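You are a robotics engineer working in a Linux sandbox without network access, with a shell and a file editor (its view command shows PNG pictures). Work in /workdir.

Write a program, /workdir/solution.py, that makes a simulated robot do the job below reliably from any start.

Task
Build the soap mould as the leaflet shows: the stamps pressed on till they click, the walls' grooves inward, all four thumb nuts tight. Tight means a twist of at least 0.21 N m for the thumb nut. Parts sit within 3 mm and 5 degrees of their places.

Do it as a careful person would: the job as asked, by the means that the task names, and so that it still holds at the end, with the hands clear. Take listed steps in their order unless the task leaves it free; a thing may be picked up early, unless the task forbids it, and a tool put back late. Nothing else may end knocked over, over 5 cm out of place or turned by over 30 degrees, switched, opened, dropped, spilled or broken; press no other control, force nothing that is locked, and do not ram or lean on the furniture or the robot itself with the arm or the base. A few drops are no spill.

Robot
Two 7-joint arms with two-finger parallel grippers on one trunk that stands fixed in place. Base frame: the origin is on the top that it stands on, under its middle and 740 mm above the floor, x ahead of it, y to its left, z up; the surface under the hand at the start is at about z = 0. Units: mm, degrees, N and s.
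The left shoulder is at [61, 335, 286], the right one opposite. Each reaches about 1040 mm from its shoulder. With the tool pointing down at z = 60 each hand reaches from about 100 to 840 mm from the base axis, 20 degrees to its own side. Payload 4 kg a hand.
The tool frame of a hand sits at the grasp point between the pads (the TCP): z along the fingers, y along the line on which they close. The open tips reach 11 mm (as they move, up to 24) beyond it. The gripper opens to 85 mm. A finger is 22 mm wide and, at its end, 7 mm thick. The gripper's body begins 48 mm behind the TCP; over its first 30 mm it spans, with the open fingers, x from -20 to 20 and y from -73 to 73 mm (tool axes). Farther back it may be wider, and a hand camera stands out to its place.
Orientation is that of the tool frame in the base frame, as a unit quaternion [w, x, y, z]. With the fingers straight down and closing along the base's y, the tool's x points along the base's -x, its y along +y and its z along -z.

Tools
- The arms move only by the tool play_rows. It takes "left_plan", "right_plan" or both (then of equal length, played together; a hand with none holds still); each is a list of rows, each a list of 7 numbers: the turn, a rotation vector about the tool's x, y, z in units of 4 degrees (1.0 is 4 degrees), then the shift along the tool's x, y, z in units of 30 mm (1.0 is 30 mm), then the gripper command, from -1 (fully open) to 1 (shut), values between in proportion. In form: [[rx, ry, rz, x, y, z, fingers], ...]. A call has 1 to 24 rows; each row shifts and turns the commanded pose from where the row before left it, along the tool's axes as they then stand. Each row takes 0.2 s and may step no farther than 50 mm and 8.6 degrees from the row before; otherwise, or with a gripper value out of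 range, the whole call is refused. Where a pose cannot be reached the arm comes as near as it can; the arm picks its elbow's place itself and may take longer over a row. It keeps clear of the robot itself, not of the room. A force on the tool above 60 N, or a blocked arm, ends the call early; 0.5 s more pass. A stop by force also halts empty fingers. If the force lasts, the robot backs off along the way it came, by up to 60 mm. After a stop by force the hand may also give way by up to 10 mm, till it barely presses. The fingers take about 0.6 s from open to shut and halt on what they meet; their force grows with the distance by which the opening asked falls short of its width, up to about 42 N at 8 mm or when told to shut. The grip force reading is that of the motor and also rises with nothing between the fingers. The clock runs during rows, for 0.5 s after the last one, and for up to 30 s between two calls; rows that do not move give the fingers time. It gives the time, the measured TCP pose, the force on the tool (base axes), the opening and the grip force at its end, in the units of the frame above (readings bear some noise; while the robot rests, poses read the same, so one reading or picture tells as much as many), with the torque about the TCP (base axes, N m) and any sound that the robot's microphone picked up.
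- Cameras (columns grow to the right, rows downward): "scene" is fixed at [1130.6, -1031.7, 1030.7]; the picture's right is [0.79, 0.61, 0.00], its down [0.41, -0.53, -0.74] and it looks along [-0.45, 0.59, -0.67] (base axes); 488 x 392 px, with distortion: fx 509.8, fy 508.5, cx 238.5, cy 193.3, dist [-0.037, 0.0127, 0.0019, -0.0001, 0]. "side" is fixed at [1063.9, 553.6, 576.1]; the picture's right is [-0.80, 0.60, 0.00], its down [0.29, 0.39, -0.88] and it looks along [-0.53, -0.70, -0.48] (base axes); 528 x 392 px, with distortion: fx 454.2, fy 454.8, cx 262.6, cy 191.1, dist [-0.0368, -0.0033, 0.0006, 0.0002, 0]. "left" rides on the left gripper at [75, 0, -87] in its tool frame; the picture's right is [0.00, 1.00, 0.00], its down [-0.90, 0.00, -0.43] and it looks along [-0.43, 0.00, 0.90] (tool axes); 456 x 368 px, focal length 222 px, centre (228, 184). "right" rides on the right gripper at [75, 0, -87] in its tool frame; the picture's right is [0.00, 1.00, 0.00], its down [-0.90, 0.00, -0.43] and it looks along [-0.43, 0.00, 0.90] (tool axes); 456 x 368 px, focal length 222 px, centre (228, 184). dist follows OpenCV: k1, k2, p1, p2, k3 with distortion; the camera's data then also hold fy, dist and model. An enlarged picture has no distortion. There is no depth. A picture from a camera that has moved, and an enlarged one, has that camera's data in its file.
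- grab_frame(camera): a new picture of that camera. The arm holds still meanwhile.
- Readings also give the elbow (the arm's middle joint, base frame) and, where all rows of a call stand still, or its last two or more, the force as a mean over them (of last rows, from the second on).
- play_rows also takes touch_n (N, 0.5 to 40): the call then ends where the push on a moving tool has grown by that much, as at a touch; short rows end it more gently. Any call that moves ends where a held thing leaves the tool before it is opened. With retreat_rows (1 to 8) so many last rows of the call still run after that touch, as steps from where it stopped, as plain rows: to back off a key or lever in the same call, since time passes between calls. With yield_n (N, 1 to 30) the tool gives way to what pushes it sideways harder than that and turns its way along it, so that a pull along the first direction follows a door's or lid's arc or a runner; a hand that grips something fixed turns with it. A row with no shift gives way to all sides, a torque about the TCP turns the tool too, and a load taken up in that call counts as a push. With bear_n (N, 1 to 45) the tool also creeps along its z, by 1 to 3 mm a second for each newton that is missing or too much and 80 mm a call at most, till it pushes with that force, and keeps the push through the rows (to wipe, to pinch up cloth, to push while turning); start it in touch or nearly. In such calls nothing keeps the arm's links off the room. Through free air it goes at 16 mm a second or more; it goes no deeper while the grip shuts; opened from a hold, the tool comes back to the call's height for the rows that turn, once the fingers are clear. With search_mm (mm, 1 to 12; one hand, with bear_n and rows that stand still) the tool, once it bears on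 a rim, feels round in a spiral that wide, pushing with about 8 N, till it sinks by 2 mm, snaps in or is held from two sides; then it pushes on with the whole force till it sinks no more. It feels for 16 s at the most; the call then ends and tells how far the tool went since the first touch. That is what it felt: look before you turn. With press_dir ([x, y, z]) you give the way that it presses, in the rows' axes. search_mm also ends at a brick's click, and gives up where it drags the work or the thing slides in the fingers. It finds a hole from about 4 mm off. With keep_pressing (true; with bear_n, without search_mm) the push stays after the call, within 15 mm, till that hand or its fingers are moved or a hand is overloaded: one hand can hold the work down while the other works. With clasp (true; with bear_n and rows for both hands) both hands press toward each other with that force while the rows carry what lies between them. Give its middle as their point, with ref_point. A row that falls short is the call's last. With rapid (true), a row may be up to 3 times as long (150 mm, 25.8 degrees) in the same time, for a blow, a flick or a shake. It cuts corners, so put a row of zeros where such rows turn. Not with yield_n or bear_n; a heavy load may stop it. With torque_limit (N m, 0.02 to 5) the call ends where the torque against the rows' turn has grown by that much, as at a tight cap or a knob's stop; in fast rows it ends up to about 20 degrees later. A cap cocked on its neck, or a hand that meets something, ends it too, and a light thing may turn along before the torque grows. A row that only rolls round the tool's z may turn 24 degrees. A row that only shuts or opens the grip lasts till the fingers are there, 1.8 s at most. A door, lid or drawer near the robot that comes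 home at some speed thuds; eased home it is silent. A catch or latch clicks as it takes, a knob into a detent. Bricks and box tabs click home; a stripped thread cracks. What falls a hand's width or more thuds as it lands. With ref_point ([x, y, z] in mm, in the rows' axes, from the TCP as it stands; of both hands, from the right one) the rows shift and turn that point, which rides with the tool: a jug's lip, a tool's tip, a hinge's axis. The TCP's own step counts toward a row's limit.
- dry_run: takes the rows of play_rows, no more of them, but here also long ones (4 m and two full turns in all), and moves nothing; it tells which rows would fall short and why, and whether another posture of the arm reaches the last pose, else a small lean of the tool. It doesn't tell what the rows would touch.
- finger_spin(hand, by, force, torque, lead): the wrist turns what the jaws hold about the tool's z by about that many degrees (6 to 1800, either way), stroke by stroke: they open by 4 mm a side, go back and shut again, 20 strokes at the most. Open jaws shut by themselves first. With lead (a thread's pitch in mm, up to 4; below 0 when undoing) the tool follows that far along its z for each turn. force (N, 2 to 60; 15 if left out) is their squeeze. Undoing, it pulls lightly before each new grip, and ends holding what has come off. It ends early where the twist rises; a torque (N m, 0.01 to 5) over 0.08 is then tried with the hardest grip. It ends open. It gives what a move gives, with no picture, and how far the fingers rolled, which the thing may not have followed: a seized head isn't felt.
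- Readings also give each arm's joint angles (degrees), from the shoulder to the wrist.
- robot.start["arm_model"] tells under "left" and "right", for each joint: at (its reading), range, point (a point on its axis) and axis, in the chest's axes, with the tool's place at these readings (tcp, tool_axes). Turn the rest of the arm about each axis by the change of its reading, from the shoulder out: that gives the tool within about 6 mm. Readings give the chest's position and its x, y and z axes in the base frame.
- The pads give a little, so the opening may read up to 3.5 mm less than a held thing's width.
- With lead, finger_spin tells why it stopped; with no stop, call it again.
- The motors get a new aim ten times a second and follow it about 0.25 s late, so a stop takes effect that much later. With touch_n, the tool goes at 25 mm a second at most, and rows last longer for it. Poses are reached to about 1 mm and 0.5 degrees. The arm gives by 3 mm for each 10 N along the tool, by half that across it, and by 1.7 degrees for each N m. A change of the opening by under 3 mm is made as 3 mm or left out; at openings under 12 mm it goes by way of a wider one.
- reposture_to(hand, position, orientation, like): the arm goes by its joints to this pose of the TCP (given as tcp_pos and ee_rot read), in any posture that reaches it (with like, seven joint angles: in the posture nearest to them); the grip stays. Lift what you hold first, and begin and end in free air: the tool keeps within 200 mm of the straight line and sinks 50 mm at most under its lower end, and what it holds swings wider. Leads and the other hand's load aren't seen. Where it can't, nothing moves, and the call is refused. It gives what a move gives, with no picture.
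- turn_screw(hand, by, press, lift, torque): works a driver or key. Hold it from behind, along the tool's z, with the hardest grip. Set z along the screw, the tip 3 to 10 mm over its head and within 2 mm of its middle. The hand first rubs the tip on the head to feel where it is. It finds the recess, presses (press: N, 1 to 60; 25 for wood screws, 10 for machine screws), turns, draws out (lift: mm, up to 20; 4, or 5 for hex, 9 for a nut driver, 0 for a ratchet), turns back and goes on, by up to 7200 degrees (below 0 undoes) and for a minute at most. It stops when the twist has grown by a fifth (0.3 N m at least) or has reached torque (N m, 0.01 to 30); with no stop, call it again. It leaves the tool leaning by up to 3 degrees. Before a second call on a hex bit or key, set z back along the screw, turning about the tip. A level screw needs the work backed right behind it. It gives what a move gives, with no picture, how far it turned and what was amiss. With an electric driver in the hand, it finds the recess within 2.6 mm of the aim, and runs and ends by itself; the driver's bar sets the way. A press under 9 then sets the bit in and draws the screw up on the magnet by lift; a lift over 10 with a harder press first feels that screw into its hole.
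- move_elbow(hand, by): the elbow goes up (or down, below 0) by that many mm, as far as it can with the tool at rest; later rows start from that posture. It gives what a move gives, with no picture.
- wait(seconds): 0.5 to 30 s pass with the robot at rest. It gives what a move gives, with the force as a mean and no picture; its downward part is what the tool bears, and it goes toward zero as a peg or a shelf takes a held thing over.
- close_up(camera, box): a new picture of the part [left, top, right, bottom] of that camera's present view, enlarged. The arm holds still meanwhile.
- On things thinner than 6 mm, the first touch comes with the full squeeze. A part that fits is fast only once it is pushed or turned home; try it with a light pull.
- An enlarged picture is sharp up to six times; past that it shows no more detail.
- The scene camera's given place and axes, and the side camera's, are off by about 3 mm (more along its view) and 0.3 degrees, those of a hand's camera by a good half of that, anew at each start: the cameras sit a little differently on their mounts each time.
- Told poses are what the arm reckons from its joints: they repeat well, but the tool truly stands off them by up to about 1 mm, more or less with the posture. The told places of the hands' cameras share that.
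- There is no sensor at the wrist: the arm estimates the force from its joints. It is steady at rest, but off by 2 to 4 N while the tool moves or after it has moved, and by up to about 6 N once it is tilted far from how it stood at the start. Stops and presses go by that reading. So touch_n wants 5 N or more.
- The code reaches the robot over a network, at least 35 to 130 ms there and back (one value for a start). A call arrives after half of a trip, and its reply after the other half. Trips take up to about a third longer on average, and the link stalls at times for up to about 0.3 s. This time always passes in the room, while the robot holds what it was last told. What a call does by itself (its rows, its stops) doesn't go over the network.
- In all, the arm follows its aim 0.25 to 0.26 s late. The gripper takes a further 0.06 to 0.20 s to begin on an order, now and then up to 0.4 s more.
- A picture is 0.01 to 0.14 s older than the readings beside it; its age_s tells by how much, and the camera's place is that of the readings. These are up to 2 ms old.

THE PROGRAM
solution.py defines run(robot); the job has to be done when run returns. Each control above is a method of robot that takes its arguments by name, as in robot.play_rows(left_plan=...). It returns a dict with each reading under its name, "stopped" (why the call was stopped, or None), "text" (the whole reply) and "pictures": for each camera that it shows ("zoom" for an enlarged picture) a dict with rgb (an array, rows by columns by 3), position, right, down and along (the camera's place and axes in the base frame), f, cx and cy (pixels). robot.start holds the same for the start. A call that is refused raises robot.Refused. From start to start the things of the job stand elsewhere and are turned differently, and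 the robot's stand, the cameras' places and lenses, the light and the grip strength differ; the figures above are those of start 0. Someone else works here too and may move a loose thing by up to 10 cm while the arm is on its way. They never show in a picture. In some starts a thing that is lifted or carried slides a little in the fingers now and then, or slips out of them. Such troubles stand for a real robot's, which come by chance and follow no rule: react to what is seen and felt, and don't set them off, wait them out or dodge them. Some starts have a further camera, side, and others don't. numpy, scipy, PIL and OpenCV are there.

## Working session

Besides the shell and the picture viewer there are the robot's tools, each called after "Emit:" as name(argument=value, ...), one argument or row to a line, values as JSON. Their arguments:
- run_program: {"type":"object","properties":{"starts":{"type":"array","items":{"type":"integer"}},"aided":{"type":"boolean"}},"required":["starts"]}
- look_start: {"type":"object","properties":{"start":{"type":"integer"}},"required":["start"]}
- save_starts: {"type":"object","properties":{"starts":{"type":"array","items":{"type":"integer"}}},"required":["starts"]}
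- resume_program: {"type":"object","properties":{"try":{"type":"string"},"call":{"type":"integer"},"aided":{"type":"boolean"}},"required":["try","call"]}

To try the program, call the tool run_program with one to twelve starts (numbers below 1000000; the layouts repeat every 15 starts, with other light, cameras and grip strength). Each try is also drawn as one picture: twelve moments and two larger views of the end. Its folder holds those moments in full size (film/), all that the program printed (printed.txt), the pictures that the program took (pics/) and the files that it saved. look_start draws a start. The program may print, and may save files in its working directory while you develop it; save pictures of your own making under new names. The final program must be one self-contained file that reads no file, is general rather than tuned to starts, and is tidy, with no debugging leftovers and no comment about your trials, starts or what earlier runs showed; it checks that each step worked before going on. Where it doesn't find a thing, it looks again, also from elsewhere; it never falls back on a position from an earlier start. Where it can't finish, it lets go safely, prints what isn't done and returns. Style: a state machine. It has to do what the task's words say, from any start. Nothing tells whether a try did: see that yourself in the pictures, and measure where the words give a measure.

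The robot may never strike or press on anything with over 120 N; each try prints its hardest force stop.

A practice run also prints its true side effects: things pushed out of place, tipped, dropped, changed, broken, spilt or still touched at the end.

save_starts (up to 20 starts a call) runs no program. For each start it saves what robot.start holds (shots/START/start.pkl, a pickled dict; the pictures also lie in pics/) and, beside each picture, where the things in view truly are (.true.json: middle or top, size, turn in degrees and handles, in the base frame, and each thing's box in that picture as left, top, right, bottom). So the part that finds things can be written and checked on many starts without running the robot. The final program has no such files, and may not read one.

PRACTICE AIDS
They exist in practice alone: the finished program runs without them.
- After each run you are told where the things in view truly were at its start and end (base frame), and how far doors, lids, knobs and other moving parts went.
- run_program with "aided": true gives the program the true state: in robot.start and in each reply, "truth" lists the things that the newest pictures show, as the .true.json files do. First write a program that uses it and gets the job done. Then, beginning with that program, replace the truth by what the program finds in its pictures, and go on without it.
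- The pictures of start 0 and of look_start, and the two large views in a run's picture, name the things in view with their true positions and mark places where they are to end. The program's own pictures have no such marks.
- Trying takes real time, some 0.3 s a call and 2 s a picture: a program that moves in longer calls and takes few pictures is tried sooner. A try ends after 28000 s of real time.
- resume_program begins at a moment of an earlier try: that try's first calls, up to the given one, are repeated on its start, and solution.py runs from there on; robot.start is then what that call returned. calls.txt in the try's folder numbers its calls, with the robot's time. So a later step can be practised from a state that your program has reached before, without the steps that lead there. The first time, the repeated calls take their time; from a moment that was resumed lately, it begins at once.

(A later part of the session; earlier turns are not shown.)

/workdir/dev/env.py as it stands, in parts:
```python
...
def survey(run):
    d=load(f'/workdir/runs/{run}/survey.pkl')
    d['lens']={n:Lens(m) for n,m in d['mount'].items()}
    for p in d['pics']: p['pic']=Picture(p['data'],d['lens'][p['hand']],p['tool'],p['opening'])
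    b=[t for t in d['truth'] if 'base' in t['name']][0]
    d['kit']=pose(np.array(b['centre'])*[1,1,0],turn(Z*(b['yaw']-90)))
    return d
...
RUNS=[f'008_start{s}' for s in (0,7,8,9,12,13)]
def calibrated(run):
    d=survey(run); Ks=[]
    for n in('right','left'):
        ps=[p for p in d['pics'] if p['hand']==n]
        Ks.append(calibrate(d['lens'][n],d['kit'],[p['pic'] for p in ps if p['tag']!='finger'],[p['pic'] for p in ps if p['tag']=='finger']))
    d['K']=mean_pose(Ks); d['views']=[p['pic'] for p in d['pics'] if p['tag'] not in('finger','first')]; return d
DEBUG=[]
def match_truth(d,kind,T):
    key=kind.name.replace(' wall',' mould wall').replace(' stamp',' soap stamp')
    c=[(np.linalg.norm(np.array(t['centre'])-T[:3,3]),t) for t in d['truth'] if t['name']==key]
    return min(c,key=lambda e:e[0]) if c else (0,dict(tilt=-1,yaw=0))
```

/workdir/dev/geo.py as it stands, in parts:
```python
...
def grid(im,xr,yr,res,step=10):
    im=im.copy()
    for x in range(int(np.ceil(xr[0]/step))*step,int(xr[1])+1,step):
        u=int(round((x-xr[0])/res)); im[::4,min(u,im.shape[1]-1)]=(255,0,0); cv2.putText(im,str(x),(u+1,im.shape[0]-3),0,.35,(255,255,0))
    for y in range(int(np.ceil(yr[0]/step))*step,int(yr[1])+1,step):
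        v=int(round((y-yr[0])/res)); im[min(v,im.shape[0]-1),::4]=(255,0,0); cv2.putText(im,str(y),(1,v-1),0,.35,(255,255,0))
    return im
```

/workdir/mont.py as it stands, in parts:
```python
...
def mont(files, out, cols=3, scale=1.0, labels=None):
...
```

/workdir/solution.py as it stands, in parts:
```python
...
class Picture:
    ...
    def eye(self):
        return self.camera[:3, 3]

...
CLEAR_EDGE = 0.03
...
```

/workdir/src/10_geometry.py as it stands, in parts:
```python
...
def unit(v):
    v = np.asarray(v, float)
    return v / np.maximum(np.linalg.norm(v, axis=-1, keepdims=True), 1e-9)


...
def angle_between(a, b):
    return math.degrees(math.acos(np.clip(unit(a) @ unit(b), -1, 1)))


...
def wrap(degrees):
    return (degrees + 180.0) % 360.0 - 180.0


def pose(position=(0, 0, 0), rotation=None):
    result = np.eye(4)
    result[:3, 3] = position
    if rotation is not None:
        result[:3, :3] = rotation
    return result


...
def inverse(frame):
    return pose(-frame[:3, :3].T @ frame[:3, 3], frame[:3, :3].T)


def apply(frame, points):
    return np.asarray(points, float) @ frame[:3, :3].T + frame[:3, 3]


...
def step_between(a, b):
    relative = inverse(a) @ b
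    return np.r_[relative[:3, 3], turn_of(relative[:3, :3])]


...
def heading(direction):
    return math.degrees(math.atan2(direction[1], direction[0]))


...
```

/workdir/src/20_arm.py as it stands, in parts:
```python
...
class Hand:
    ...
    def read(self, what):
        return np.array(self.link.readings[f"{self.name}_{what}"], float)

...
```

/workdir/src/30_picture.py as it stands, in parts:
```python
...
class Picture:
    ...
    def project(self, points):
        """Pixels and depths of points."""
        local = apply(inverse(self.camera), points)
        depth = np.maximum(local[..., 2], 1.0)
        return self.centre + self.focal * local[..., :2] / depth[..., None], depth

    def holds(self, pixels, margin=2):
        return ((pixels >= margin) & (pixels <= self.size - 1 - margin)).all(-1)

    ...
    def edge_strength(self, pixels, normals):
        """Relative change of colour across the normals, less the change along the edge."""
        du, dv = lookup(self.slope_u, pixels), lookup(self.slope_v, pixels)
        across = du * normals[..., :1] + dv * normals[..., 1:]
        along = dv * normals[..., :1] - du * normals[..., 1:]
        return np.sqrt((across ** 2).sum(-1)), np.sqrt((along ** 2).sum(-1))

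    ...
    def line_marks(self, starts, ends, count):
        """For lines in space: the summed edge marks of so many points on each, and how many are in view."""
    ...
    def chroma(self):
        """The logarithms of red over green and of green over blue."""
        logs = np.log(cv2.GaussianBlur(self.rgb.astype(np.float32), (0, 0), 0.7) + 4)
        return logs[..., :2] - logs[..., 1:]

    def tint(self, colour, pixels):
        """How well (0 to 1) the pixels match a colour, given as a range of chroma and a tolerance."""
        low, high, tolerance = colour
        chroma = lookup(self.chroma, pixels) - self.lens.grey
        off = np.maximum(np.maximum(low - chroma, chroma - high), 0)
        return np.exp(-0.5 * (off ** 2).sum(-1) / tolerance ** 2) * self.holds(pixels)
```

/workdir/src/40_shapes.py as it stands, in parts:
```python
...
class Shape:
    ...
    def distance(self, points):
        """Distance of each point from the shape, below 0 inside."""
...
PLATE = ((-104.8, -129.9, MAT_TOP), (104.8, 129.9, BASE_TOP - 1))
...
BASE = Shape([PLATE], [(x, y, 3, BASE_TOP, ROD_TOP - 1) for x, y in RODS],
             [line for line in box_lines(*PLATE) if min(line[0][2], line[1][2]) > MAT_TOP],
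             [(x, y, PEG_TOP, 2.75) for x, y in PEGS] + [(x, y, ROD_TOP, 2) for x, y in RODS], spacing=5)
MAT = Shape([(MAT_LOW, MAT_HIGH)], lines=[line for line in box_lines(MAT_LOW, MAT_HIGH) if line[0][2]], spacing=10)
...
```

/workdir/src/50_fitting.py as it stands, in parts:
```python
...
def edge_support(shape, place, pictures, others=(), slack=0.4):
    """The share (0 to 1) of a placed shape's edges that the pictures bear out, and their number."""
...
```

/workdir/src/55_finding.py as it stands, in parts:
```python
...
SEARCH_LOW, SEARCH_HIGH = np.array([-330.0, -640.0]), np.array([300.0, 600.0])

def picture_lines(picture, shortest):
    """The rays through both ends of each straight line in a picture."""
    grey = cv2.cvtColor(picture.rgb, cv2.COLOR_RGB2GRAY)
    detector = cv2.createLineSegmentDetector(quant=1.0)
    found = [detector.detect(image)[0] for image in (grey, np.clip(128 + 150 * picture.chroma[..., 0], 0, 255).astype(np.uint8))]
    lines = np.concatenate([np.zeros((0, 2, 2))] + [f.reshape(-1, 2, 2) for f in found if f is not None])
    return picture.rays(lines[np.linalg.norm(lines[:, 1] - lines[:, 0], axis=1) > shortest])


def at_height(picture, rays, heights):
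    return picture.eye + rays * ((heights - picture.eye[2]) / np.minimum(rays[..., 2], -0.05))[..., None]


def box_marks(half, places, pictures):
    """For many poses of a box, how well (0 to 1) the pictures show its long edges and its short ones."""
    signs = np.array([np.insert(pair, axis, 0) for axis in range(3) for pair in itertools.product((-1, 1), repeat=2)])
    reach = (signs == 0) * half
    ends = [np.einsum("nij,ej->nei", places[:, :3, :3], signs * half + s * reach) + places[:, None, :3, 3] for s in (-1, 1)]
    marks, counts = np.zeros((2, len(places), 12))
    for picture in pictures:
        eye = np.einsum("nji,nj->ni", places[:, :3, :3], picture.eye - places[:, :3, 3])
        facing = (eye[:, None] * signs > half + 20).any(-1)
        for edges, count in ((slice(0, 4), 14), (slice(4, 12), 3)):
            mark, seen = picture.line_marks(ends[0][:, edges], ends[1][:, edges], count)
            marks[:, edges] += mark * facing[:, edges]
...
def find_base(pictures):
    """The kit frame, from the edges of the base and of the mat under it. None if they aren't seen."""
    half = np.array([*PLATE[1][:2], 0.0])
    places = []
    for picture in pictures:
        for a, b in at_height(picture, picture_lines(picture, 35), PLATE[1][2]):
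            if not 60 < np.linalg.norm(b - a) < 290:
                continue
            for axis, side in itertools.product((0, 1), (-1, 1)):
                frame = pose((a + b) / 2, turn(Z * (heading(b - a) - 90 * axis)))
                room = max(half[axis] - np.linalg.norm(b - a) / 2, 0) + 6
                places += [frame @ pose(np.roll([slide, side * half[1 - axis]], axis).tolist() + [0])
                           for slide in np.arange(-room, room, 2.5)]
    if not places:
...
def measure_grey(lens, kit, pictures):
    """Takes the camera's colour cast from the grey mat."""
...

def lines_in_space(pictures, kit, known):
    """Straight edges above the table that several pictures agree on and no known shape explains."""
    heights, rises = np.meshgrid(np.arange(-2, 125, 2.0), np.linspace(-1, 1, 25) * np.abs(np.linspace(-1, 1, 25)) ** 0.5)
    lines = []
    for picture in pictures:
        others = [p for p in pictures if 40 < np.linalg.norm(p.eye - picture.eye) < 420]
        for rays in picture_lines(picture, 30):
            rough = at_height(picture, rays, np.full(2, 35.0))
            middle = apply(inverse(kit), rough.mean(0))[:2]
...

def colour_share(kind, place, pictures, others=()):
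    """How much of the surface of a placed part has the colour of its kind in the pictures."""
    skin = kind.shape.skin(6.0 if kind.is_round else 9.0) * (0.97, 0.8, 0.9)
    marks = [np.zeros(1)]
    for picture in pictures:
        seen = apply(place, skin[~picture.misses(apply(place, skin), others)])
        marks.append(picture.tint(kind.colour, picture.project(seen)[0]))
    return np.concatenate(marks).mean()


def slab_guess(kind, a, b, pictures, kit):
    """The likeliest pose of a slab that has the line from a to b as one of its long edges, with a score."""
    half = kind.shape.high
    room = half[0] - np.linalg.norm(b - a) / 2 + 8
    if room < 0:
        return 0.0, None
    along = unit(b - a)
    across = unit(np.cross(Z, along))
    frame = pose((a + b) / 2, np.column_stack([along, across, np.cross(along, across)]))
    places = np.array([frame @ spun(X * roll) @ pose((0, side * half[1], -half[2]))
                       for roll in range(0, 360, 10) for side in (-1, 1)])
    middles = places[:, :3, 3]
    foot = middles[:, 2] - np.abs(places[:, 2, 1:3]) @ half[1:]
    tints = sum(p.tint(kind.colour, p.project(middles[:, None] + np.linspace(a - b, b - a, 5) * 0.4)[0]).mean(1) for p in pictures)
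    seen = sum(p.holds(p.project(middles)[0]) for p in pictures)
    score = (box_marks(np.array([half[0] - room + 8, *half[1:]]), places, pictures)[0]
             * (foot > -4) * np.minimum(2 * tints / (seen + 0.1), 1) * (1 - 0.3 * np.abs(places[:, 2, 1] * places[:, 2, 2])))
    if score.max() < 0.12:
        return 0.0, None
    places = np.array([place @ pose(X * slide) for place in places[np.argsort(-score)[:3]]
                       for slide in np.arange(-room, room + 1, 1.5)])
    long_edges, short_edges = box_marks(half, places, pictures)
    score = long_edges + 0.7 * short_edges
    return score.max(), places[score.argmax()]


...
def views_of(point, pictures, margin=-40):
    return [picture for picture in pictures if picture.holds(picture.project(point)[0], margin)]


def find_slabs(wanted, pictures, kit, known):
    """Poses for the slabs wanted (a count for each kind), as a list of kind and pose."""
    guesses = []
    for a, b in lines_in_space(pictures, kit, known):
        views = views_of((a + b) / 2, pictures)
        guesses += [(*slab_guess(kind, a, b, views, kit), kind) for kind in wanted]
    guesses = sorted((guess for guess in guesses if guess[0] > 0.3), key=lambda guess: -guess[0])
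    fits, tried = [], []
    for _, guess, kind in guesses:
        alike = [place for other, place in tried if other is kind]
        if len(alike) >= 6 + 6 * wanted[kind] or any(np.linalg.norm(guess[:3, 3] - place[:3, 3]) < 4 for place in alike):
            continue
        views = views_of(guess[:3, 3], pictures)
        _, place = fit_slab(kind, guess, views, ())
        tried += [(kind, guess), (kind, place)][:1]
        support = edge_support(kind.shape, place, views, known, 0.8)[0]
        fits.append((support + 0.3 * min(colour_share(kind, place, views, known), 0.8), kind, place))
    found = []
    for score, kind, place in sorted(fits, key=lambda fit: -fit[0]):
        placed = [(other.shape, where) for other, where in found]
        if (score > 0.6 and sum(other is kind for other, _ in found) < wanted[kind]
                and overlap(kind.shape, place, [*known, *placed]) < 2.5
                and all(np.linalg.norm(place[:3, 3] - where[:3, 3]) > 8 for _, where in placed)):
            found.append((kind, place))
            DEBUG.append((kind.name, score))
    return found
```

```bash
cd /workdir; cat dev/x1.py dev/x3.py dev/x4.py dev/e5.py build.sh
```

```text
import pickle
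np.set_printoptions(precision=2, suppress=True, linewidth=200)
class Ex:
    def __init__(s,robot,state=None):
        s.robot=robot; s.link=Link(robot); s.H={n:Hand(s.link,n) for n in('left','right')}; s.L,s.R=s.H['left'],s.H['right']; s.n=0
        s.park={n:pose([330,h.arm.side*620,350],tool_rotation(h.arm.side*130)) for n,h in s.H.items()}
        s.done=[]
    def go(s,h,T,**kw):
        way,end=h.way_to(T); r=h.play(way,**kw); m=h.miss(T)
        if r['stopped'] or m[0]>3 or m[1]>2: print('  go',h.name,'miss',np.array(m),r['stopped'],h.read('ft_force'))
        return r
    def travel(s,h,T,z=260):
        t=h.tool
        if t[2,3]<z-5: s.go(h,shifted(t,Z*(z-t[2,3])))
        s.go(h,shifted(T,Z*max(0,z-T[2,3])))
        if T[2,3]<z: s.go(h,T)
    def snap(s,h,pts,pad=12):
        l=apply(inverse(h.tool@h.lens.mount),pts); uv=222.5*l[:,:2]/np.maximum(l[:,2:],10)+[228,184]
        lo=np.clip(uv.min(0)-pad,0,[456-76,368-62]); hi=np.clip(uv.max(0)+pad,lo+[76,62],[456,368])
        return h.picture([*lo,*hi])
    def show(s,pic,items,tag):
        im=cv2.resize(pic.rgb,None,fx=2,fy=2,interpolation=cv2.INTER_CUBIC)
        for sh,T in items:
            pts,_=seen_edges(sh,T,pic,[i for i in items if i[0] is not sh]); uv=(pic.project(apply(T,pts))[0]+.5)*2-.5
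            for u,v in np.round(uv).astype(int): im[max(v,0):v+2,max(u,0):u+2]=(255,0,255)
        s.n+=1; cv2.imwrite(f'd{s.n:03d}_{tag}.png',im[...,::-1])
    def calib(s,h,kit):
        pics=[]
        for yaw in(0,h.arm.side*-90,h.arm.side*-180):
            R=tool_rotation(heading(kit[:3,0])+yaw); T=pose(apply(kit,[0,0,30])-R@(h.lens.mount[:3,3]+330*np.array([-.17,0,.985])),R)
            s.go(h,T); pics.append(h.picture([76,0,380,245]))
        f=[h.picture(b) for b in([88,207,184,285],[272,207,368,285])]
        K=calibrate(h.lens,kit,pics,f); print(h.name,'fix',step_between(np.eye(4),h.lens.fix),step_between(kit,K)); h.kit=K
    def settle(s,h,T,tol=.35,arm=0):
        for i in range(5):
            e=step_between(h.tool,T); err=np.linalg.norm(e[:2])+abs(e[5])*arm/57.3
            if err<tol and abs(e[2])<1 and abs(e[3:]).max()<.3: break
            h.play([nudged(T,np.array([1,1,.3,.2,.2,.4])*a) for a in(1.5,-1.2,.8,-.5,.2,0)])
        print('  settle',i,e)
    def best(s,h,Ts): return Ts[int(np.argmax(h.arm.ease(np.array(Ts))))]
    def pick(s,h,shape,T,grasp,width,tag,rest_doubt=(5,5,2,2,2,3),alts=None,hgt=140):
        G=T@grasp
        s.travel(h,shifted(G,Z*hgt)); pic=s.snap(h,apply(T,shape.points))
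        c=[fit_edges(shape,T@a,[pic],reach=4,doubt=rest_doubt) for a in (alts or [np.eye(4)])]
        sc=[edge_support(shape,t,[pic])[0] for t in c]; T2=c[int(np.argmax(sc))]; print(tag,'look',np.array(sc),step_between(T,T2)); s.show(pic,[(shape,T2)],tag+'_look')
        return T2
    def grip(s,h,G,width):
        h.open_to(width+16); s.go(h,shifted(G,Z*30)); s.go(h,G,touch_n=10); s.settle(h,G,.6); h.open_to(0); h.play([],rest=1)
        print('  grip',h.opening,h.read('gripper_force'),h.read('ft_force')); s.go(h,shifted(h.tool,Z*60))
    def inhand(s,h,shape,rel,tag,doubt):
        pic=s.snap(h,apply(h.tool@rel,shape.points)); T=fit_edges(shape,pic.tool@rel,[pic],reach=2.5,doubt=doubt,rounds=9)
        r2=inverse(pic.tool)@T; print('  inhand',step_between(rel,r2),edge_support(shape,T,[pic]),h.opening); s.show(pic,[(shape,T)],tag+'_hand'); return r2
    def lookbase(s,h):
        pic=s.snap(h,apply(h.kit,BASE.points)); oth=[(sh,h.kit@T) for sh,T in s.done]
        K=fit_edges(BASE,h.kit,[pic],oth,reach=2.5,doubt=(2,2,.5,.1,.1,.5)); print('  base',step_between(h.kit,K),edge_support(BASE,K,[pic],oth)); return K,pic
    def rep(s,h,r,tag,K,rel): 
        P=inverse(K)@h.tool@rel; print('  ',tag,P[:3,3],turn_of(P[:3,:3]),h.read('ft_force'),h.read('torque'),r['stopped'],{k:v for k,v in r.items() if 'sound' in k or 'heard' in k})
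def tr(t,yaw=0): return pose(t['centre'],turn(Z*(t['yaw']+yaw)))
def top_grasp(top,depth,width,yaw=0,x=0): return pose([x,0,top-depth+tip_reach(width)],turn(Z*yaw)@np.diag([1.,-1,-1]))
def run(robot):
    s=Ex(robot); L,R=s.L,s.R; TR=robot.start['truth']
    base=[t for t in TR if 'base' in t['name']][0]; kit=pose(np.array(base['centre'])*[1,1,0],turn(Z*(base['yaw']-90)))
    s.travel(R,s.park['right'],350); s.travel(L,pose([450,100,400],DOWN),400); s.calib(L,kit); s.travel(L,s.park['left'],350); s.calib(R,kit)
    h=R
    stamps=[t for t in TR if 'stamp' in t['name'] and t['tilt']==0 and t['centre'][1]>-400]
    for t,peg,off in zip(stamps,PEGS,(0,1.,2.,3.)):
        T=s.pick(h,STAMP,pose(t['centre'],turn(Z*90)),top_grasp(6,10,30),30,'stamp',(5,5,2,1,1,.01))
        g=top_grasp(6,10,30); T=pose(T[:3,3],turn(Z*90)); s.grip(h,T@g,30)
        goal=pose([*peg,36],turn(Z*90))
        s.travel(h,shifted(h.kit@goal@g,Z*200),230); K,pic=s.lookbase(h)
        rel=s.inhand(h,STAMP,inverse(g),'stamp',(2,.2,2,.5,3,.01))
        G=K@shifted(goal,X*off)@inverse(rel)
        s.go(h,shifted(G,Z*10)); s.settle(h,shifted(G,Z*10)); s.rep(h,dict(stopped=0),'hover',K,rel)
        r=s.go(h,shifted(G,-Z*1),touch_n=6); s.rep(h,r,'touch',K,rel); print(r['text'][:0])
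        for k in range(7):
            r=h.play([shifted(h.tool,-Z*2)]); s.rep(h,r,'push',K,rel)
            if 'click' in r['text']: print(r['text']); break
            if h.read('ft_force')[2]>42: break
        h.play([shifted(h.tool,Z*h.read('ft_force')[2]*.3)]); s.rep(h,r,'relax',K,rel); h.open_to(46); s.go(h,shifted(h.tool,Z*100))
        pic=s.snap(h,apply(K@goal,STAMP.points)); T=fit_edges(STAMP,K@goal,[pic],reach=4); print('  ends',step_between(K@goal,T)); s.show(pic,[(STAMP,T)],'stamp_end'); s.done.append((STAMP,goal))
    flips=[np.eye(4),spun(Z*180)]
    def slab(h,name,shape,goals,top,depth,width,entry,x=0,dy=0):
        for t,goal in zip([t for t in TR if t['name']==name],goals):
            gs=[top_grasp(top,depth,width,y,x) for y in(0,180)]
            g=gs[int(np.argmax(h.arm.ease(np.array([tr(t)@g for g in gs]))))]
            T=s.pick(h,shape,tr(t),g,width,name[:7],(5,5,1,1,1,3),flips)
            g=gs[int(np.argmax(np.minimum(h.arm.ease(np.array([T@g for g in gs])),h.arm.ease(np.array([h.kit@goal@g for g in gs])))))]
            s.go(h,shifted(T@g,Z*140)); s.grip(h,T@g,width)
            s.travel(h,shifted(h.kit@goal@g,Z*230-goal[:3,3]*[.6,.6,0]),230); K,pic=s.lookbase(h); s.show(pic,[(BASE,K)]+[(sh,K@T) for sh,T in s.done],'base')
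            rel=s.inhand(h,shape,inverse(g),name[:7],(2,.3,2,.5,2,.5))
            G=K@goal@inverse(rel)
            s.go(h,shifted(G,Z*100)); s.go(h,shifted(G,Z*(entry+3))); s.settle(h,shifted(G,Z*(entry+3)),arm=shape.high[0]); s.rep(h,dict(stopped=0),'hover',K,rel)
            r=s.go(h,shifted(G,Z*max(entry-8,0)),touch_n=8); s.rep(h,r,'enter',K,rel)
            r=s.go(h,shifted(G,-Z*3),touch_n=10); s.rep(h,r,'down',K,rel)
            h.open_to(width+14); s.go(h,shifted(h.tool,Z*150)); s.done.append((shape,goal))
    slab(R,'long mould wall',LONG_WALL,[pose([86.5,0,52.5],turn(Z*90)),pose([-86.5,0,52.5],turn(Z*-90))],22.5,24,21,75)
    slab(R,'short mould wall',SHORT_WALL,[pose([0,88,52.5],turn(Z*180)),pose([0,-88,52.5])],22.5,20,12,45)
    s.travel(R,s.park['right'],350)
    slab(L,'long divider',LONG_DIVIDER,[pose([0,0,51],turn(Z*90))],21,18,4,45)
    slab(L,'cross divider',CROSS_DIVIDER,[pose([0,28,51]),pose([0,-28,51])],21,18,4,45,x=20)
    slab(L,'clamp bar',BAR,[pose([0,108,81]),pose([0,-108,81])],6,10,36,30)
    s.travel(L,shifted(L.kit@top_grasp(0,0,30,180),Z*300),300); K,pic=s.lookbase(L); s.show(pic,[(BASE,K)]+[(sh,K@T) for sh,T in s.done],'base')
    pickle.dump({n:(h.lens.mount,h.lens.fix,h.kit) for n,h in s.H.items()},open('cal.pkl','wb'))
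def odd(r): return [l for l in r['text'].split('\n') if not l.startswith(('left','right','chest','time_s'))]
def go2(s,robot):
    h=s.L; K=h.kit
    P=[np.array([157.85,305.31]),np.array([156.39,-32.17])]
    s.done=[(BAR,pose([0,y,83])) for y in(-108,108)]
    for p,rod,kw in zip(P,[(89,108),(-89,108)],[dict(by=180,lead=1.0),dict(by=1800,lead=1.0,force=30)]):
        g=top_grasp(4.5,11,28)
        T=s.pick(h,NUT,K@pose([*p[:2],23.5],turn(Z*180)),g,28,'nut',(5,5,1.5,.5,.5,.01)); T=pose(T[:3,3],K[:3,:3]@turn(Z*180)); s.grip(h,T@g,28)
        goal=pose([*rod,114.5],turn(Z*180))
        s.travel(h,shifted(K@goal@g,Z*130),230); 
        pic=s.snap(h,apply(K,[[*rod,85],[*rod,105]]),20); K2=fit_edges(BASE,K,[pic],[(a,K@b) for a,b in s.done],reach=2,doubt=(2,2,.1,.01,.01,.01)); s.show(pic,[(BASE,K2)],'rod'); print('rod',step_between(K,K2))
        rel=s.inhand(h,NUT,inverse(g),'nut',(2,.2,2,.5,3,.01))
        G=K2@goal@inverse(pose(rel[:3,3],inverse(g)[:3,:3]))
        s.go(h,shifted(G,Z*4)); s.settle(h,shifted(G,Z*4)); s.rep(h,dict(stopped=0),'hover',K2,rel)
        r=s.go(h,shifted(G,-Z*14),touch_n=5); r['stopped']=bool(r['stopped']); s.rep(h,r,'touch',K2,rel)
        for k in range(14):
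            r=s.link.call('finger_spin',hand=h.name,torque=.3,**kw); r2=dict(stopped=''); s.rep(h,r2,'spin',K2,rel); print(odd(r),s.link.readings['time_s'],h.opening,h.read('joint angles')[6])
            pic=s.snap(h,apply(K,[[*rod,85],[*rod,115]]),20); T=fit_edges(NUT,h.tool@rel,[pic],reach=4,doubt=(1,1,5,1,1,.01)); s.show(pic,[(NUT,T)],'spun'); print('     nut at',apply(inverse(K2),T[:3,3]),edge_support(NUT,T,[pic])[0])
            if r['stopped']: break
        s.go(h,shifted(h.tool,Z*60))
def run(robot):
    s=Ex(robot); L,R=s.L,s.R
    def fr(d,c): d=unit(d); c=unit(c); return np.array([np.cross(c,d),c,d]).T
    def g(d,c,at,back): return pose(np.array(at)-unit(d)*back,fr(d,c))
    cases={'slab90':(g([0,1,0],[0,0,1],[55,0,0],23-6),g([0,0,-1],[0,1,0],[0,0,0],23),45,21),
           'slab180':(g([0,0,1],[0,1,0],[40,0,0],23),g([0,0,-1],[0,1,0],[0,0,0],23),21,21),
           'round90':(g([0,1,0],[1,0,0],[0,0,0],16),g([0,0,-1],[0,1,0],[0,0,0],19),30,30),
           'round180':(g([0,0,1],[1,0,0],[0,0,0],19),g([0,0,-1],[0,1,0],[0,0,0],19),30,30)}
    rots=Rotation.random(3000,random_state=1).as_matrix()
    s.travel(L,pose([450,250,380],DOWN),380); s.travel(R,pose([450,-250,380],DOWN),380)
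    for name,(a,b,wa,wb) in cases.items():
        best=None
        for at in([450,0,280],[550,0,280],[620,0,280],[550,0,360]):
            P=np.tile(np.eye(4),(len(rots),1,1)); P[:,:3,:3]=rots; P[:,:3,3]=at
            A,B=P@a,P@b
            sc=np.minimum(np.minimum(R.arm.ease(A),L.arm.ease(B)),25)-40*np.maximum(A[:,2,2],B[:,2,2])+20*(A[:,1,2]-B[:,1,2])
            k=sc.argmax()
            if best is None or sc[k]>best[0]: best=(sc[k],A[k],B[k],at)
        _,A,B,at=best; print(name,best[0],at,A[:3,2],B[:3,2],R.arm.ease(A),L.arm.ease(B))
        R.open_to(wa); L.open_to(wb+14)
        s.go(R,nudged(A,[0,0,-80,0,0,0])); s.go(L,nudged(B,[0,0,-100,0,0,0])); s.go(R,A); print('  ',R.miss(A),R.read('joint angles'))
        s.show(L.picture([0,0,456,368]),[],name)
        r=s.go(L,B,touch_n=8); print('  ',L.miss(B),L.read('joint angles'),[l for l in r['text'].split('\n') if not l.startswith(('left_','right_','chest','time_s'))])
        s.show(L.picture([0,0,456,368]),[],name)
        s.go(L,nudged(B,[0,0,-100,0,0,0])); s.go(R,nudged(A,[0,0,-80,0,0,0]))
        s.go(L,pose([450,250,380],DOWN)); s.go(R,pose([450,-250,380],DOWN))
import pickle
np.set_printoptions(precision=2, suppress=True, linewidth=200)
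def run(robot):
    link=Link(robot); H={n:Hand(link,n) for n in('left','right')}
    base=[t for t in robot.start['truth'] if 'base' in t['name']][0]
    kit=pose(np.array(base['centre'])*[1,1,0],turn(Z*(base['yaw']-90)))
    out=dict(truth=robot.start['truth'],pics=[],start={k:v for k,v in robot.start.items() if k!='pictures'},mount={n:h.mount for n,h in H.items()},moves=[])
    def go(h,T):
        way,end=h.way_to(T); h.play(way)
        m=h.miss(T); out['moves'].append((h.name,T,h.tool,h.read('joint angles'),h.swivel,end))
        if m[0]>3 or m[1]>2: print('MISS',h.name,T[:3,3],m,h.read('joint angles'),end)
    def pic(h,box,tag):
        d=robot.close_up(camera=h.name,box=box)['pictures']['zoom']
        out['pics'].append(dict(data=d,tool=h.tool,opening=h.opening,hand=h.name,tag=tag))
    park={n:pose([330,h.arm.side*620,350],tool_rotation(h.arm.side*130)) for n,h in H.items()}
    for h in H.values():
        go(h,pose([*h.tool[:2,3],400],DOWN)); go(h,pose([390,h.arm.side*170,400],DOWN)); pic(h,[0,0,456,368],'first')
    go(H['left'],park['left'])
    for n,ys in(('right',(0,-160,-320,-480)),('left',(40,200,360))):
        h=H[n]
        for i,y in enumerate(ys):
            for x in ((-20,170) if i%2==0 else (170,-20)):
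                tgt=apply(kit,[x,y,14]); out_dir=unit((tgt-h.arm.shoulder)*[1,1,0])
                c=[];cost=[]
                for yaw in range(0,360,15):
                    for lean in(0,10,20,30,-10,-20):
                        R=tool_rotation(yaw,np.cross(out_dir,Z)*lean)
                        aim=h.mount[:3,3]+380*np.array([-.17,0,.985])
                        T=pose(tgt-R@aim,R); c.append(T)
                        cost.append(abs(lean)+.1*abs(wrap(yaw-heading(kit[:3,0])-(180 if x>0 else h.arm.side*90))))
                e=h.arm.ease(np.array(c)); k=np.argmin(np.array(cost)+5*np.maximum(0,10-e))
                go(h,c[k]); pic(h,[76,0,380,245],f'{x},{y}')
        for b in([90,205,180,278],[276,205,366,278]): pic(h,b,'finger')
        go(h,park[n])
    pickle.dump(out,open('survey.pkl','wb'))
#!/bin/bash
cd /workdir; cat src/[0-9]*.py "$@" > solution.py; python3 -m py_compile solution.py
```

```bash
cd /workdir; cat > /tmp/a.py <<'E'
exec(open('/workdir/dev/env.py').read())
r=RUNS[5]
d=survey(r); t=time.time(); K=find_base([p['pic'] for p in d['pics'] if p['tag']=='first']); print(r,step_between(d['kit'],K) if K is not None else None,time.time()-t,flush=True)
t=time.time(); d=calibrated(r); K=d['K']; print('cal',time.time()-t,flush=True)
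mont([p.rgb for p in d['views']],'v/sv.png',4,0.9,None)
for n,l in d['lens'].items(): measure_grey(l,K,[p for p in d['views'] if p.lens is l])
t=time.time(); [p.edge_maps for p in d['views']]; print('maps',time.time()-t,flush=True)
t=time.time(); print([len(picture_lines(p,30)) for p in d['views']],time.time()-t,d['views'][0].size,flush=True)
t=time.time(); known=[(BASE,K),(MAT,K)]
L=lines_in_space(d['views'],K,known); print(len(L),time.time()-t,flush=True)
E
timeout 300 python3 -u /tmp/a.py; cat mont.py; nproc; uptime
```

```text
008_start13 [ 0.15  0.73 -2.25  0.02 -0.01  0.28] 1.002661943435669
cal 1.3031489849090576
maps 0.22343754768371582
[108, 86, 88, 129, 129, 90, 74, 69, 107, 82, 76, 122, 87, 85] 0.21855378150939941 [456. 368.]
1172 23.10668921470642
import sys
from PIL import Image, ImageDraw
def mont(files, out, cols=3, scale=1.0, labels=None):
    ims=[Image.open(f).convert('RGB') if isinstance(f,str) else Image.fromarray(f) for f in files]
    ims=[i.resize((int(i.width*scale),int(i.height*scale)),Image.LANCZOS) for i in ims]
    w=max(i.width for i in ims);h=max(i.height for i in ims)
    rows=(len(ims)+cols-1)//cols
    M=Image.new('RGB',(w*cols,h*rows))
    for k,i in enumerate(ims):
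        M.paste(i,((k%cols)*w,(k//cols)*h))
        t=labels[k] if labels else (files[k][-32:] if isinstance(files[k],str) else str(k))
        ImageDraw.Draw(M).text(((k%cols)*w+3,(k//cols)*h+3),t,fill=(255,255,0))
    M.save(out)
if __name__=='__main__':
    mont(sys.argv[4:],sys.argv[1],int(sys.argv[2]),float(sys.argv[3]))
2
 15:01:07 up  3:28,  0 users,  load average: 0.88, 0.87, 0.53
```

View /workdir/v/sv.png

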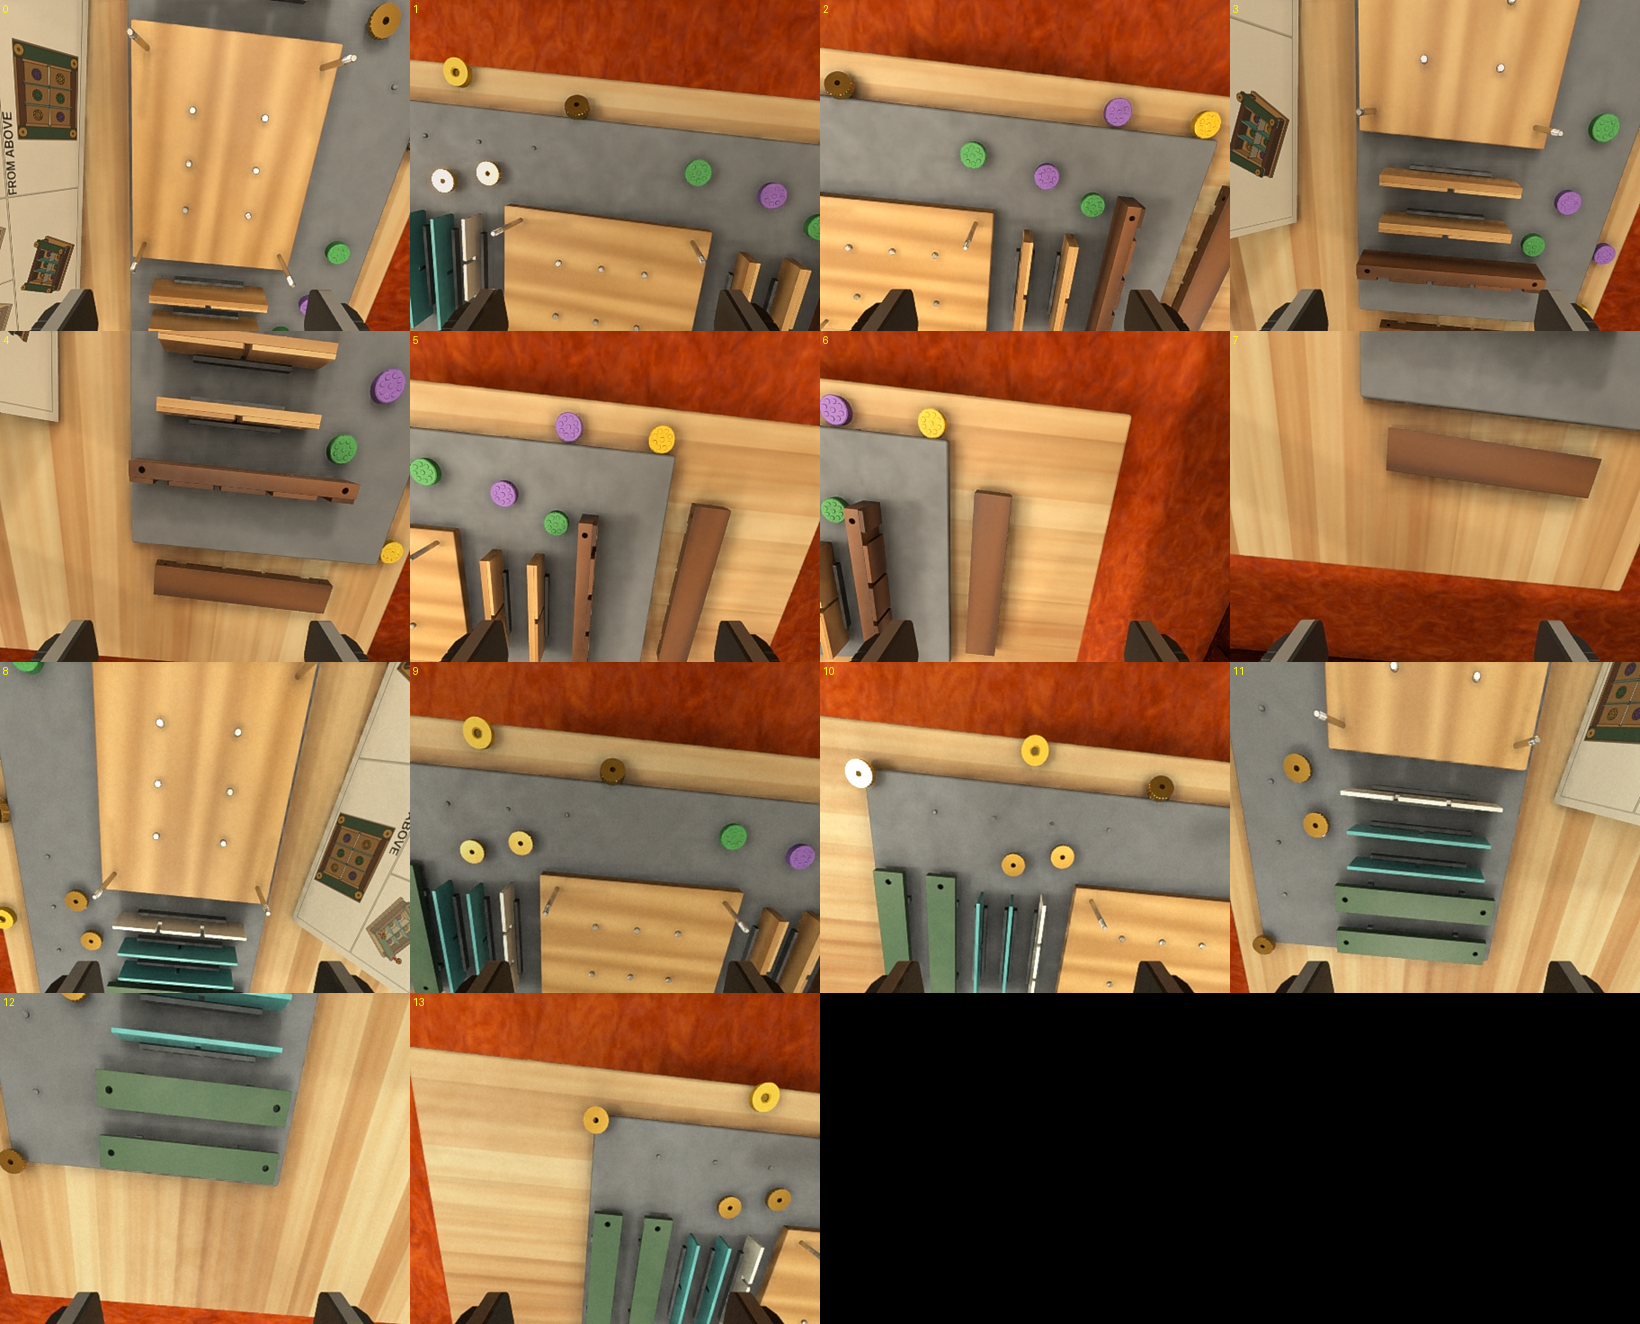

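```bash
cd /workdir
python3 - <<'E'
import re
s=open('src/55_finding.py').read()
a=s.index('def picture_lines'); b=s.index('def at_height')
s=s[:a]+'''def picture_lines(picture, shortest):
    """Both ends, in pixels, of each clear straight edge in a picture; the longest come first."""
    detector = cv2.createLineSegmentDetector(quant=1.0)
    images = (cv2.cvtColor(picture.rgb, cv2.COLOR_RGB2GRAY), np.clip(128 + 150 * picture.chroma[..., 0], 0, 255))
    found = [detector.detect(image.astype(np.uint8))[0] for image in images]
    lines = np.concatenate([np.zeros((0, 2, 2))] + [f.reshape(-1, 2, 2) for f in found if f is not None])
    lengths = np.linalg.norm(lines[:, 1] - lines[:, 0], axis=1)
    kept = []
    for line in lines[np.argsort(-lengths)[:(lengths > shortest).sum()]]:
        normal = unit(line[1] - line[0])[::-1] * (1, -1)
        clear = np.median(picture.edge_strength(np.linspace(*line, 9), normal)[0]) > 0.5 * CLEAR_EDGE
        if clear and not any(lies_along(line, other, 1.5) for other in kept):
            kept.append(line)
    return np.array(kept).reshape(-1, 2, 2)


def lies_along(line, other, tolerance):
    """Whether a line lies on another one, in a picture or in space."""
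    length, along = np.linalg.norm(other[1] - other[0]), unit(other[1] - other[0])
    shares = (line - other[0]) @ along
    return 0 < shares.mean() < length and np.linalg.norm(line - other[0] - shares[:, None] * along, axis=1).max() < tolerance


'''+s[b:]
s=s.replace("at_height(picture, picture_lines(picture, 35), PLATE[1][2])","at_height(picture, picture.rays(picture_lines(picture, 35)), PLATE[1][2])")
a=s.index('def lines_in_space'); b=s.index('def colour_share')
s=s[:a]+'''def lift_line(picture, line, others):
    """The two likeliest places in space of a line in a picture, as the other pictures tell, with scores."""
    rays = picture.rays(line)
    rough = at_height(picture, rays, np.full(2, 35.0))
    slopes = np.array([0, 0.02, -0.02, 0.04, -0.04, 0.06, -0.06, 0.09, -0.09, 0.13, -0.13, 0.18, -0.18, 0.25, -0.25])
    heights, slopes = (grid.ravel() for grid in np.meshgrid(np.arange(-2, 125, 2.0), slopes))
    rises = slopes * np.linalg.norm(rough[1] - rough[0]) / 2
    starts, ends = at_height(picture, rays[0], heights - rises), at_height(picture, rays[1], heights + rises)
    marks, counts = sum((np.array(other.line_marks(starts, ends, 6)) for other in others
                         if other.holds(other.project(rough)[0], -20).any()), np.zeros((2, len(rises))))
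    score = marks / (counts + 5) - 0.25 * np.abs(slopes)
    first = score.argmax()
    second = (score * (np.abs(heights - heights[first]) > 8)).argmax()
    return [(score[index], np.array([starts[index], ends[index]])) for index in (first, second)]


def slab_lines(kinds, pictures, kit, known):
    """For each kind, edges in space that have its colour beside them and that no known shape explains."""
    lines = {kind: [] for kind in kinds}
    for picture in pictures:
        others = [p for p in pictures if 40 < np.linalg.norm(p.eye - picture.eye) < 420]
        for line in picture_lines(picture, 30):
            middle = apply(inverse(kit), at_height(picture, picture.rays(line.mean(0)), 35.0))[:2]
            beside = np.linspace(*line, 9) + np.array([-2.5, 2.5])[:, None, None] * unit(line[1] - line[0])[::-1] * (1, -1)
            fitting = [kind for kind in kinds if picture.tint(kind.colour, beside).mean(1).max() > 0.4]
            if fitting and (middle > SEARCH_LOW).all() and (middle < SEARCH_HIGH).all():
                options = lift_line(picture, line, others)
                if options[0][1][:, 2].max() > 4 and not any(
                        shape.distance(apply(inverse(place), options[0][1])).max() < 3 for shape, place in known):
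                    for kind, (score, ends) in itertools.product(fitting, options):
                        lines[kind].append((score * min(np.linalg.norm(ends[1] - ends[0]), 160) ** 0.5, ends))
    for kind in kinds:
        ranked, lines[kind] = sorted(lines[kind], key=lambda entry: -entry[0]), []
        for _, ends in ranked:
            if len(lines[kind]) < 50 and not any(lies_along(ends, other, 2.5) for other in lines[kind]):
                lines[kind].append(ends)
    return lines


'''+s[b:]
s=s.replace('''    for a, b in lines_in_space(pictures, kit, known):
        views = views_of((a + b) / 2, pictures)
        guesses += [(*slab_guess(kind, a, b, views, kit), kind) for kind in wanted]
''','''    for kind, lines in slab_lines(wanted, pictures, kit, known).items():
        guesses += [(*slab_guess(kind, a, b, views_of((a + b) / 2, pictures)), kind) for a, b in lines]
''').replace("def slab_guess(kind, a, b, pictures, kit)","def slab_guess(kind, a, b, pictures)").replace("tried += [(kind, guess), (kind, place)][:1]","tried.append((kind, guess))")
open('src/55_finding.py','w').write(s)
E
cat > /tmp/a.py <<'E'
exec(open('/workdir/dev/env.py').read())
import cProfile,pstats
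r=RUNS[5]
d=calibrated(r); K=d['K']
for n,l in d['lens'].items(): measure_grey(l,K,[p for p in d['views'] if p.lens is l])
known=[(BASE,K),(MAT,K)]
pr=cProfile.Profile(); pr.enable(); t=time.time()
F=find_slabs({k:len(k.seats) for k in SLABS},d['views'],K,known); pr.disable(); print(time.time()-t)
pstats.Stats(pr).sort_stats('cumtime').print_stats(16)
for (k,T),dbg in zip(F,DEBUG):
    e,tt=match_truth(d,k,T); print(f"   {k.name:14s} {dbg[1]:.2f} err {e:.1f} tilt {angle_between(T[:3,2],Z):.0f}/{tt['tilt']} yaw {wrap(heading(T[:3,0])-tt['yaw']):.0f}")
E
timeout 400 python3 -u /tmp/a.py | cut -c1-150
```

```text
19.040607213974
         9672381 function calls (9646937 primitive calls) in 19.040 seconds

   Ordered by: cumulative time
   List reduced from 238 to 16 due to restriction <16>

   ncalls  tottime  percall  cumtime  percall filename:lineno(function)
        1    0.006    0.006   19.040   19.040 /workdir/src/55_finding.py:189(find_slabs)
       84    0.003    0.000   10.817    0.129 /workdir/src/55_finding.py:167(fit_slab)
     1092    0.085    0.000    7.215    0.007 /workdir/src/50_fitting.py:77(edge_support)
58750/33314    0.010    0.000    6.595    0.000 {built-in method builtins.max}
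     9452    0.088    0.000    5.075    0.001 /workdir/src/50_fitting.py:4(seen_edges)
   468157    4.680    0.000    4.680    0.000 {method 'reduce' of 'numpy.ufunc' objects}
      672    0.002    0.000    4.431    0.007 /workdir/src/55_finding.py:173(<lambda>)
    21684    1.872    0.000    4.397    0.000 /workdir/src/40_shapes.py:44(hides)
      168    0.021    0.000    4.225    0.025 /workdir/src/50_fitting.py:60(fit_edges)
        1    0.031    0.031    3.870    3.870 /workdir/src/55_finding.py:108(slab_lines)
    12182    1.059    0.000    3.837    0.000 /workdir/src/50_fitting.py:25(nearest_edges)
    10177    1.380    0.000    3.741    0.000 /workdir/src/30_picture.py:101(line_marks)
    10008    0.125    0.000    3.537    0.000 /workdir/src/30_picture.py:70(misses)
      250    0.144    0.001    3.152    0.013 /workdir/src/55_finding.py:141(slab_guess)
     5297    0.045    0.000    2.741    0.001 /workdir/src/50_fitting.py:41(match_edges)
    25696    0.580    0.000    2.502    0.000 /workdir/src/30_picture.py:82(edge_strength)


   long wall      1.09 err 0.2 tilt 0/0 yaw 0
   short wall     1.08 err 0.5 tilt 1/0 yaw 0
   long wall      1.08 err 336.8 tilt 56/90 yaw -89
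   clamp bar      1.05 err 0.1 tilt 180/0 yaw -180
   clamp bar      1.03 err 1.1 tilt 1/0 yaw -180
   cross divider  1.02 err 1.5 tilt 1/0 yaw 0
   short wall     1.01 err 0.7 tilt 180/0 yaw -180
   cross divider  0.96 err 1.9 tilt 2/0 yaw 0
   long divider   0.94 err 0.6 tilt 0/0 yaw 0
```

```bash
cd /workdir; cat > /tmp/a.py <<'E'
exec(open('/workdir/dev/env.py').read())
for r in RUNS:
    d=calibrated(r); K=d['K']
    for n,l in d['lens'].items(): measure_grey(l,K,[p for p in d['views'] if p.lens is l])
    known=[(BASE,K),(MAT,K)]
    t=time.time(); DEBUG.clear(); F=find_slabs({k:len(k.seats) for k in SLABS},d['views'],K,known); print(r,len(F),round(time.time()-t))
    for (k,T),dbg in zip(F,DEBUG):
        e,tt=match_truth(d,k,T)
        if e>2.5 or dbg[1]<.9: print(f"   {k.name:14s} {dbg[1]:.2f} err {e:.1f} tilt {angle_between(T[:3,2],Z):.0f}/{tt['tilt']} yaw {wrap(heading(T[:3,0])-tt['yaw']):.0f}",apply(inverse(K),T[:3,3]),edge_support(k.shape,T,views_of(T[:3,3],d['views']),known,.8),colour_share(k,T,d['views'],known))
E
timeout 500 python3 -u /tmp/a.py | cut -c1-190
```

```text
008_start0 9 17
   cross divider  1.01 err 2.8 tilt 1/0 yaw -180 [  1.39 210.15  36.95] (np.float64(0.7696473996945623), 1027) 0.9491782193392693
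   cross divider  0.98 err 2.9 tilt 1/0 yaw 0 [  1.15 249.62  36.82] (np.float64(0.7431676733688215), 1200) 0.9209724788973617
008_start7 9 16
008_start8 9 16
008_start9 9 14
008_start12 9 15
008_start13 9 15
   long wall      1.08 err 336.8 tilt 56/90 yaw -89 [-294.1  -448.37   24.14] (np.float64(0.9303599324504047), 275) 0.48155901769492343
```

```bash
cd /workdir; python3 - <<'E'
s=open('src/55_finding.py').read()
s=s.replace('''        support = edge_support(kind.shape, place, views, known, 0.8)[0]
        fits.append((support + 0.3 * min(colour_share(kind, place, views, known), 0.8), kind, place))
''','''        support, count = edge_support(kind.shape, place, views, known, 0.8)
        fits.append((support * count / (count + 60) + 0.5 * min(colour_share(kind, place, views, known), 0.8), kind, place))
''').replace("score > 0.6 and","score > 0.8 and")
s+='''

def colour_spots(colour, pictures, kit):
    """Places where several pictures agree on a patch of this colour as large as a stamp, best first."""
    cells = np.stack(np.meshgrid(*(np.arange(a, b, 3.0) for a, b in zip(SEARCH_LOW, SEARCH_HIGH)), indexing="ij"), -1)
    heights = np.arange(4.0, 112.0, 4.0)
    votes, views = np.zeros((2, len(heights), *cells.shape[:2]), np.float32)
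    for picture in pictures:
        pixels = np.stack(np.meshgrid(*map(np.arange, picture.size)), -1)
        tint = picture.tint(colour, pixels).astype(np.float32)
        radius = 15 * picture.focal / picture.eye[2]
        patch = cv2.GaussianBlur(tint, (0, 0), 0.5 * radius) - 0.6 * cv2.GaussianBlur(tint, (0, 0), 1.5 * radius)
        layers = np.dstack([patch, np.ones_like(patch)])
        view = np.array([[picture.focal, 0, picture.centre[0]], [0, picture.focal, picture.centre[1]], [0, 0, 1]])
        view = view @ (inverse(picture.camera) @ kit)[:3]
        for level, height in enumerate(heights):
            grid = np.array([[0, 3, SEARCH_LOW[0]], [3, 0, SEARCH_LOW[1]], [0, 0, height], [0, 0, 1]])
            vote, seen = cv2.split(cv2.warpPerspective(layers, view @ grid, cells.shape[1::-1],
                                                       flags=cv2.INTER_LINEAR | cv2.WARP_INVERSE_MAP))
            votes[level] += vote
            views[level] += seen
    score = votes / (views + 1.5) * (views > 1.5)
    peaks = np.argwhere((score == ndimage.maximum_filter(score, (9, 9, 9))) & (score > 0.05))
    peaks = sorted(peaks, key=lambda peak: -score[tuple(peak)])
    return [(score[level, row, column],apply(kit, [*cells[row, column], heights[level]])) for level, row, column in peaks]
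'''
open('src/55_finding.py','w').write(s)
E
cat > /tmp/a.py <<'E'
exec(open('/workdir/dev/env.py').read())
for r in RUNS:
    d=calibrated(r); K=d['K']
    for n,l in d['lens'].items(): measure_grey(l,K,[p for p in d['views'] if p.lens is l])
    print(r)
    for k in STAMPS:
        t=time.time(); S=colour_spots(k.colour,d['views'],K)
        print('  ',k.name[:5],len(S),round(time.time()-t,1),' '.join(f"{s:.2f}/z{p[2]:.0f}/e{match_truth(d,k,pose(p))[0]:.0f}" for s,p in S[:11 if 'hon' in k.name else 4]))
E
timeout 500 python3 -u /tmp/a.py | cut -c1-220
```

```text
008_start0
   honey 25 0.7 0.61/z20/e1 0.49/z16/e1 0.37/z8/e156 0.33/z28/e157 0.30/z16/e103 0.27/z28/e101 0.17/z108/e161 0.16/z108/e97 0.15/z108/e94 0.15/z108/e185 0.14/z108/e95
   mint  11 0.7 0.57/z12/e2 0.55/z12/e3 0.22/z108/e103 0.17/z108/e98
   laven 11 0.7 0.58/z20/e1 0.49/z16/e4 0.24/z88/e80 0.22/z108/e92
008_start7
   honey 21 0.6 0.60/z20/e2 0.59/z16/e4 0.49/z8/e130 0.36/z24/e192 0.34/z24/e80 0.26/z24/e154 0.26/z56/e139 0.21/z108/e172 0.21/z100/e124 0.20/z108/e152 0.18/z108/e106
   mint  9 0.7 0.61/z20/e1 0.58/z8/e3 0.33/z80/e65 0.28/z60/e58
   laven 11 0.7 0.58/z16/e2 0.53/z16/e2 0.22/z108/e102 0.22/z108/e101
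008_start8
   honey 29 0.7 0.56/z20/e1 0.51/z24/e224 0.49/z16/e5 0.32/z20/e162 0.30/z24/e82 0.28/z24/e120 0.19/z108/e254 0.17/z88/e244 0.16/z104/e89 0.15/z108/e111 0.15/z108/e140
   mint  11 0.7 0.61/z20/e2 0.58/z16/e4 0.33/z108/e90 0.32/z76/e59
   laven 11 0.7 0.58/z20/e2 0.54/z16/e3 0.22/z108/e102 0.20/z108/e96
008_start9
   honey 29 0.7 0.57/z13/e3 0.55/z9/e3 0.54/z25/e99 0.53/z25/e142 0.52/z13/e50 0.41/z109/e104 0.41/z25/e82 0.40/z93/e87 0.37/z109/e94 0.29/z89/e108 0.24/z93/e144
   mint  11 0.7 0.59/z17/e4 0.55/z17/e4 0.32/z89/e72 0.15/z109/e90
   laven 14 0.7 0.58/z21/e1 0.54/z17/e3 0.23/z81/e61 0.22/z109/e90
008_start12
   honey 26 0.6 0.57/z16/e3 0.54/z12/e3 0.53/z12/e61 0.48/z8/e49 0.31/z24/e105 0.30/z76/e70 0.29/z100/e88 0.27/z16/e171 0.26/z108/e113 0.21/z108/e106 0.17/z104/e93
   mint  11 0.6 0.62/z16/e4 0.60/z20/e1 0.16/z104/e101 0.14/z108/e97
   laven 13 0.6 0.57/z20/e0 0.42/z20/e7 0.22/z108/e89 0.22/z108/e94
008_start13
   honey 30 0.6 0.56/z4/e2 0.52/z12/e151 0.48/z8/e2 0.43/z24/e123 0.38/z20/e195 0.36/z24/e130 0.32/z52/e46 0.29/z68/e70 0.22/z96/e210 0.22/z108/e112 0.22/z108/e103
   mint  11 0.6 0.61/z20/e2 0.58/z20/e2 0.17/z108/e94 0.14/z108/e90
   laven 11 0.6 0.57/z16/e5 0.54/z8/e3 0.32/z104/e90 0.22/z104/e102
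```

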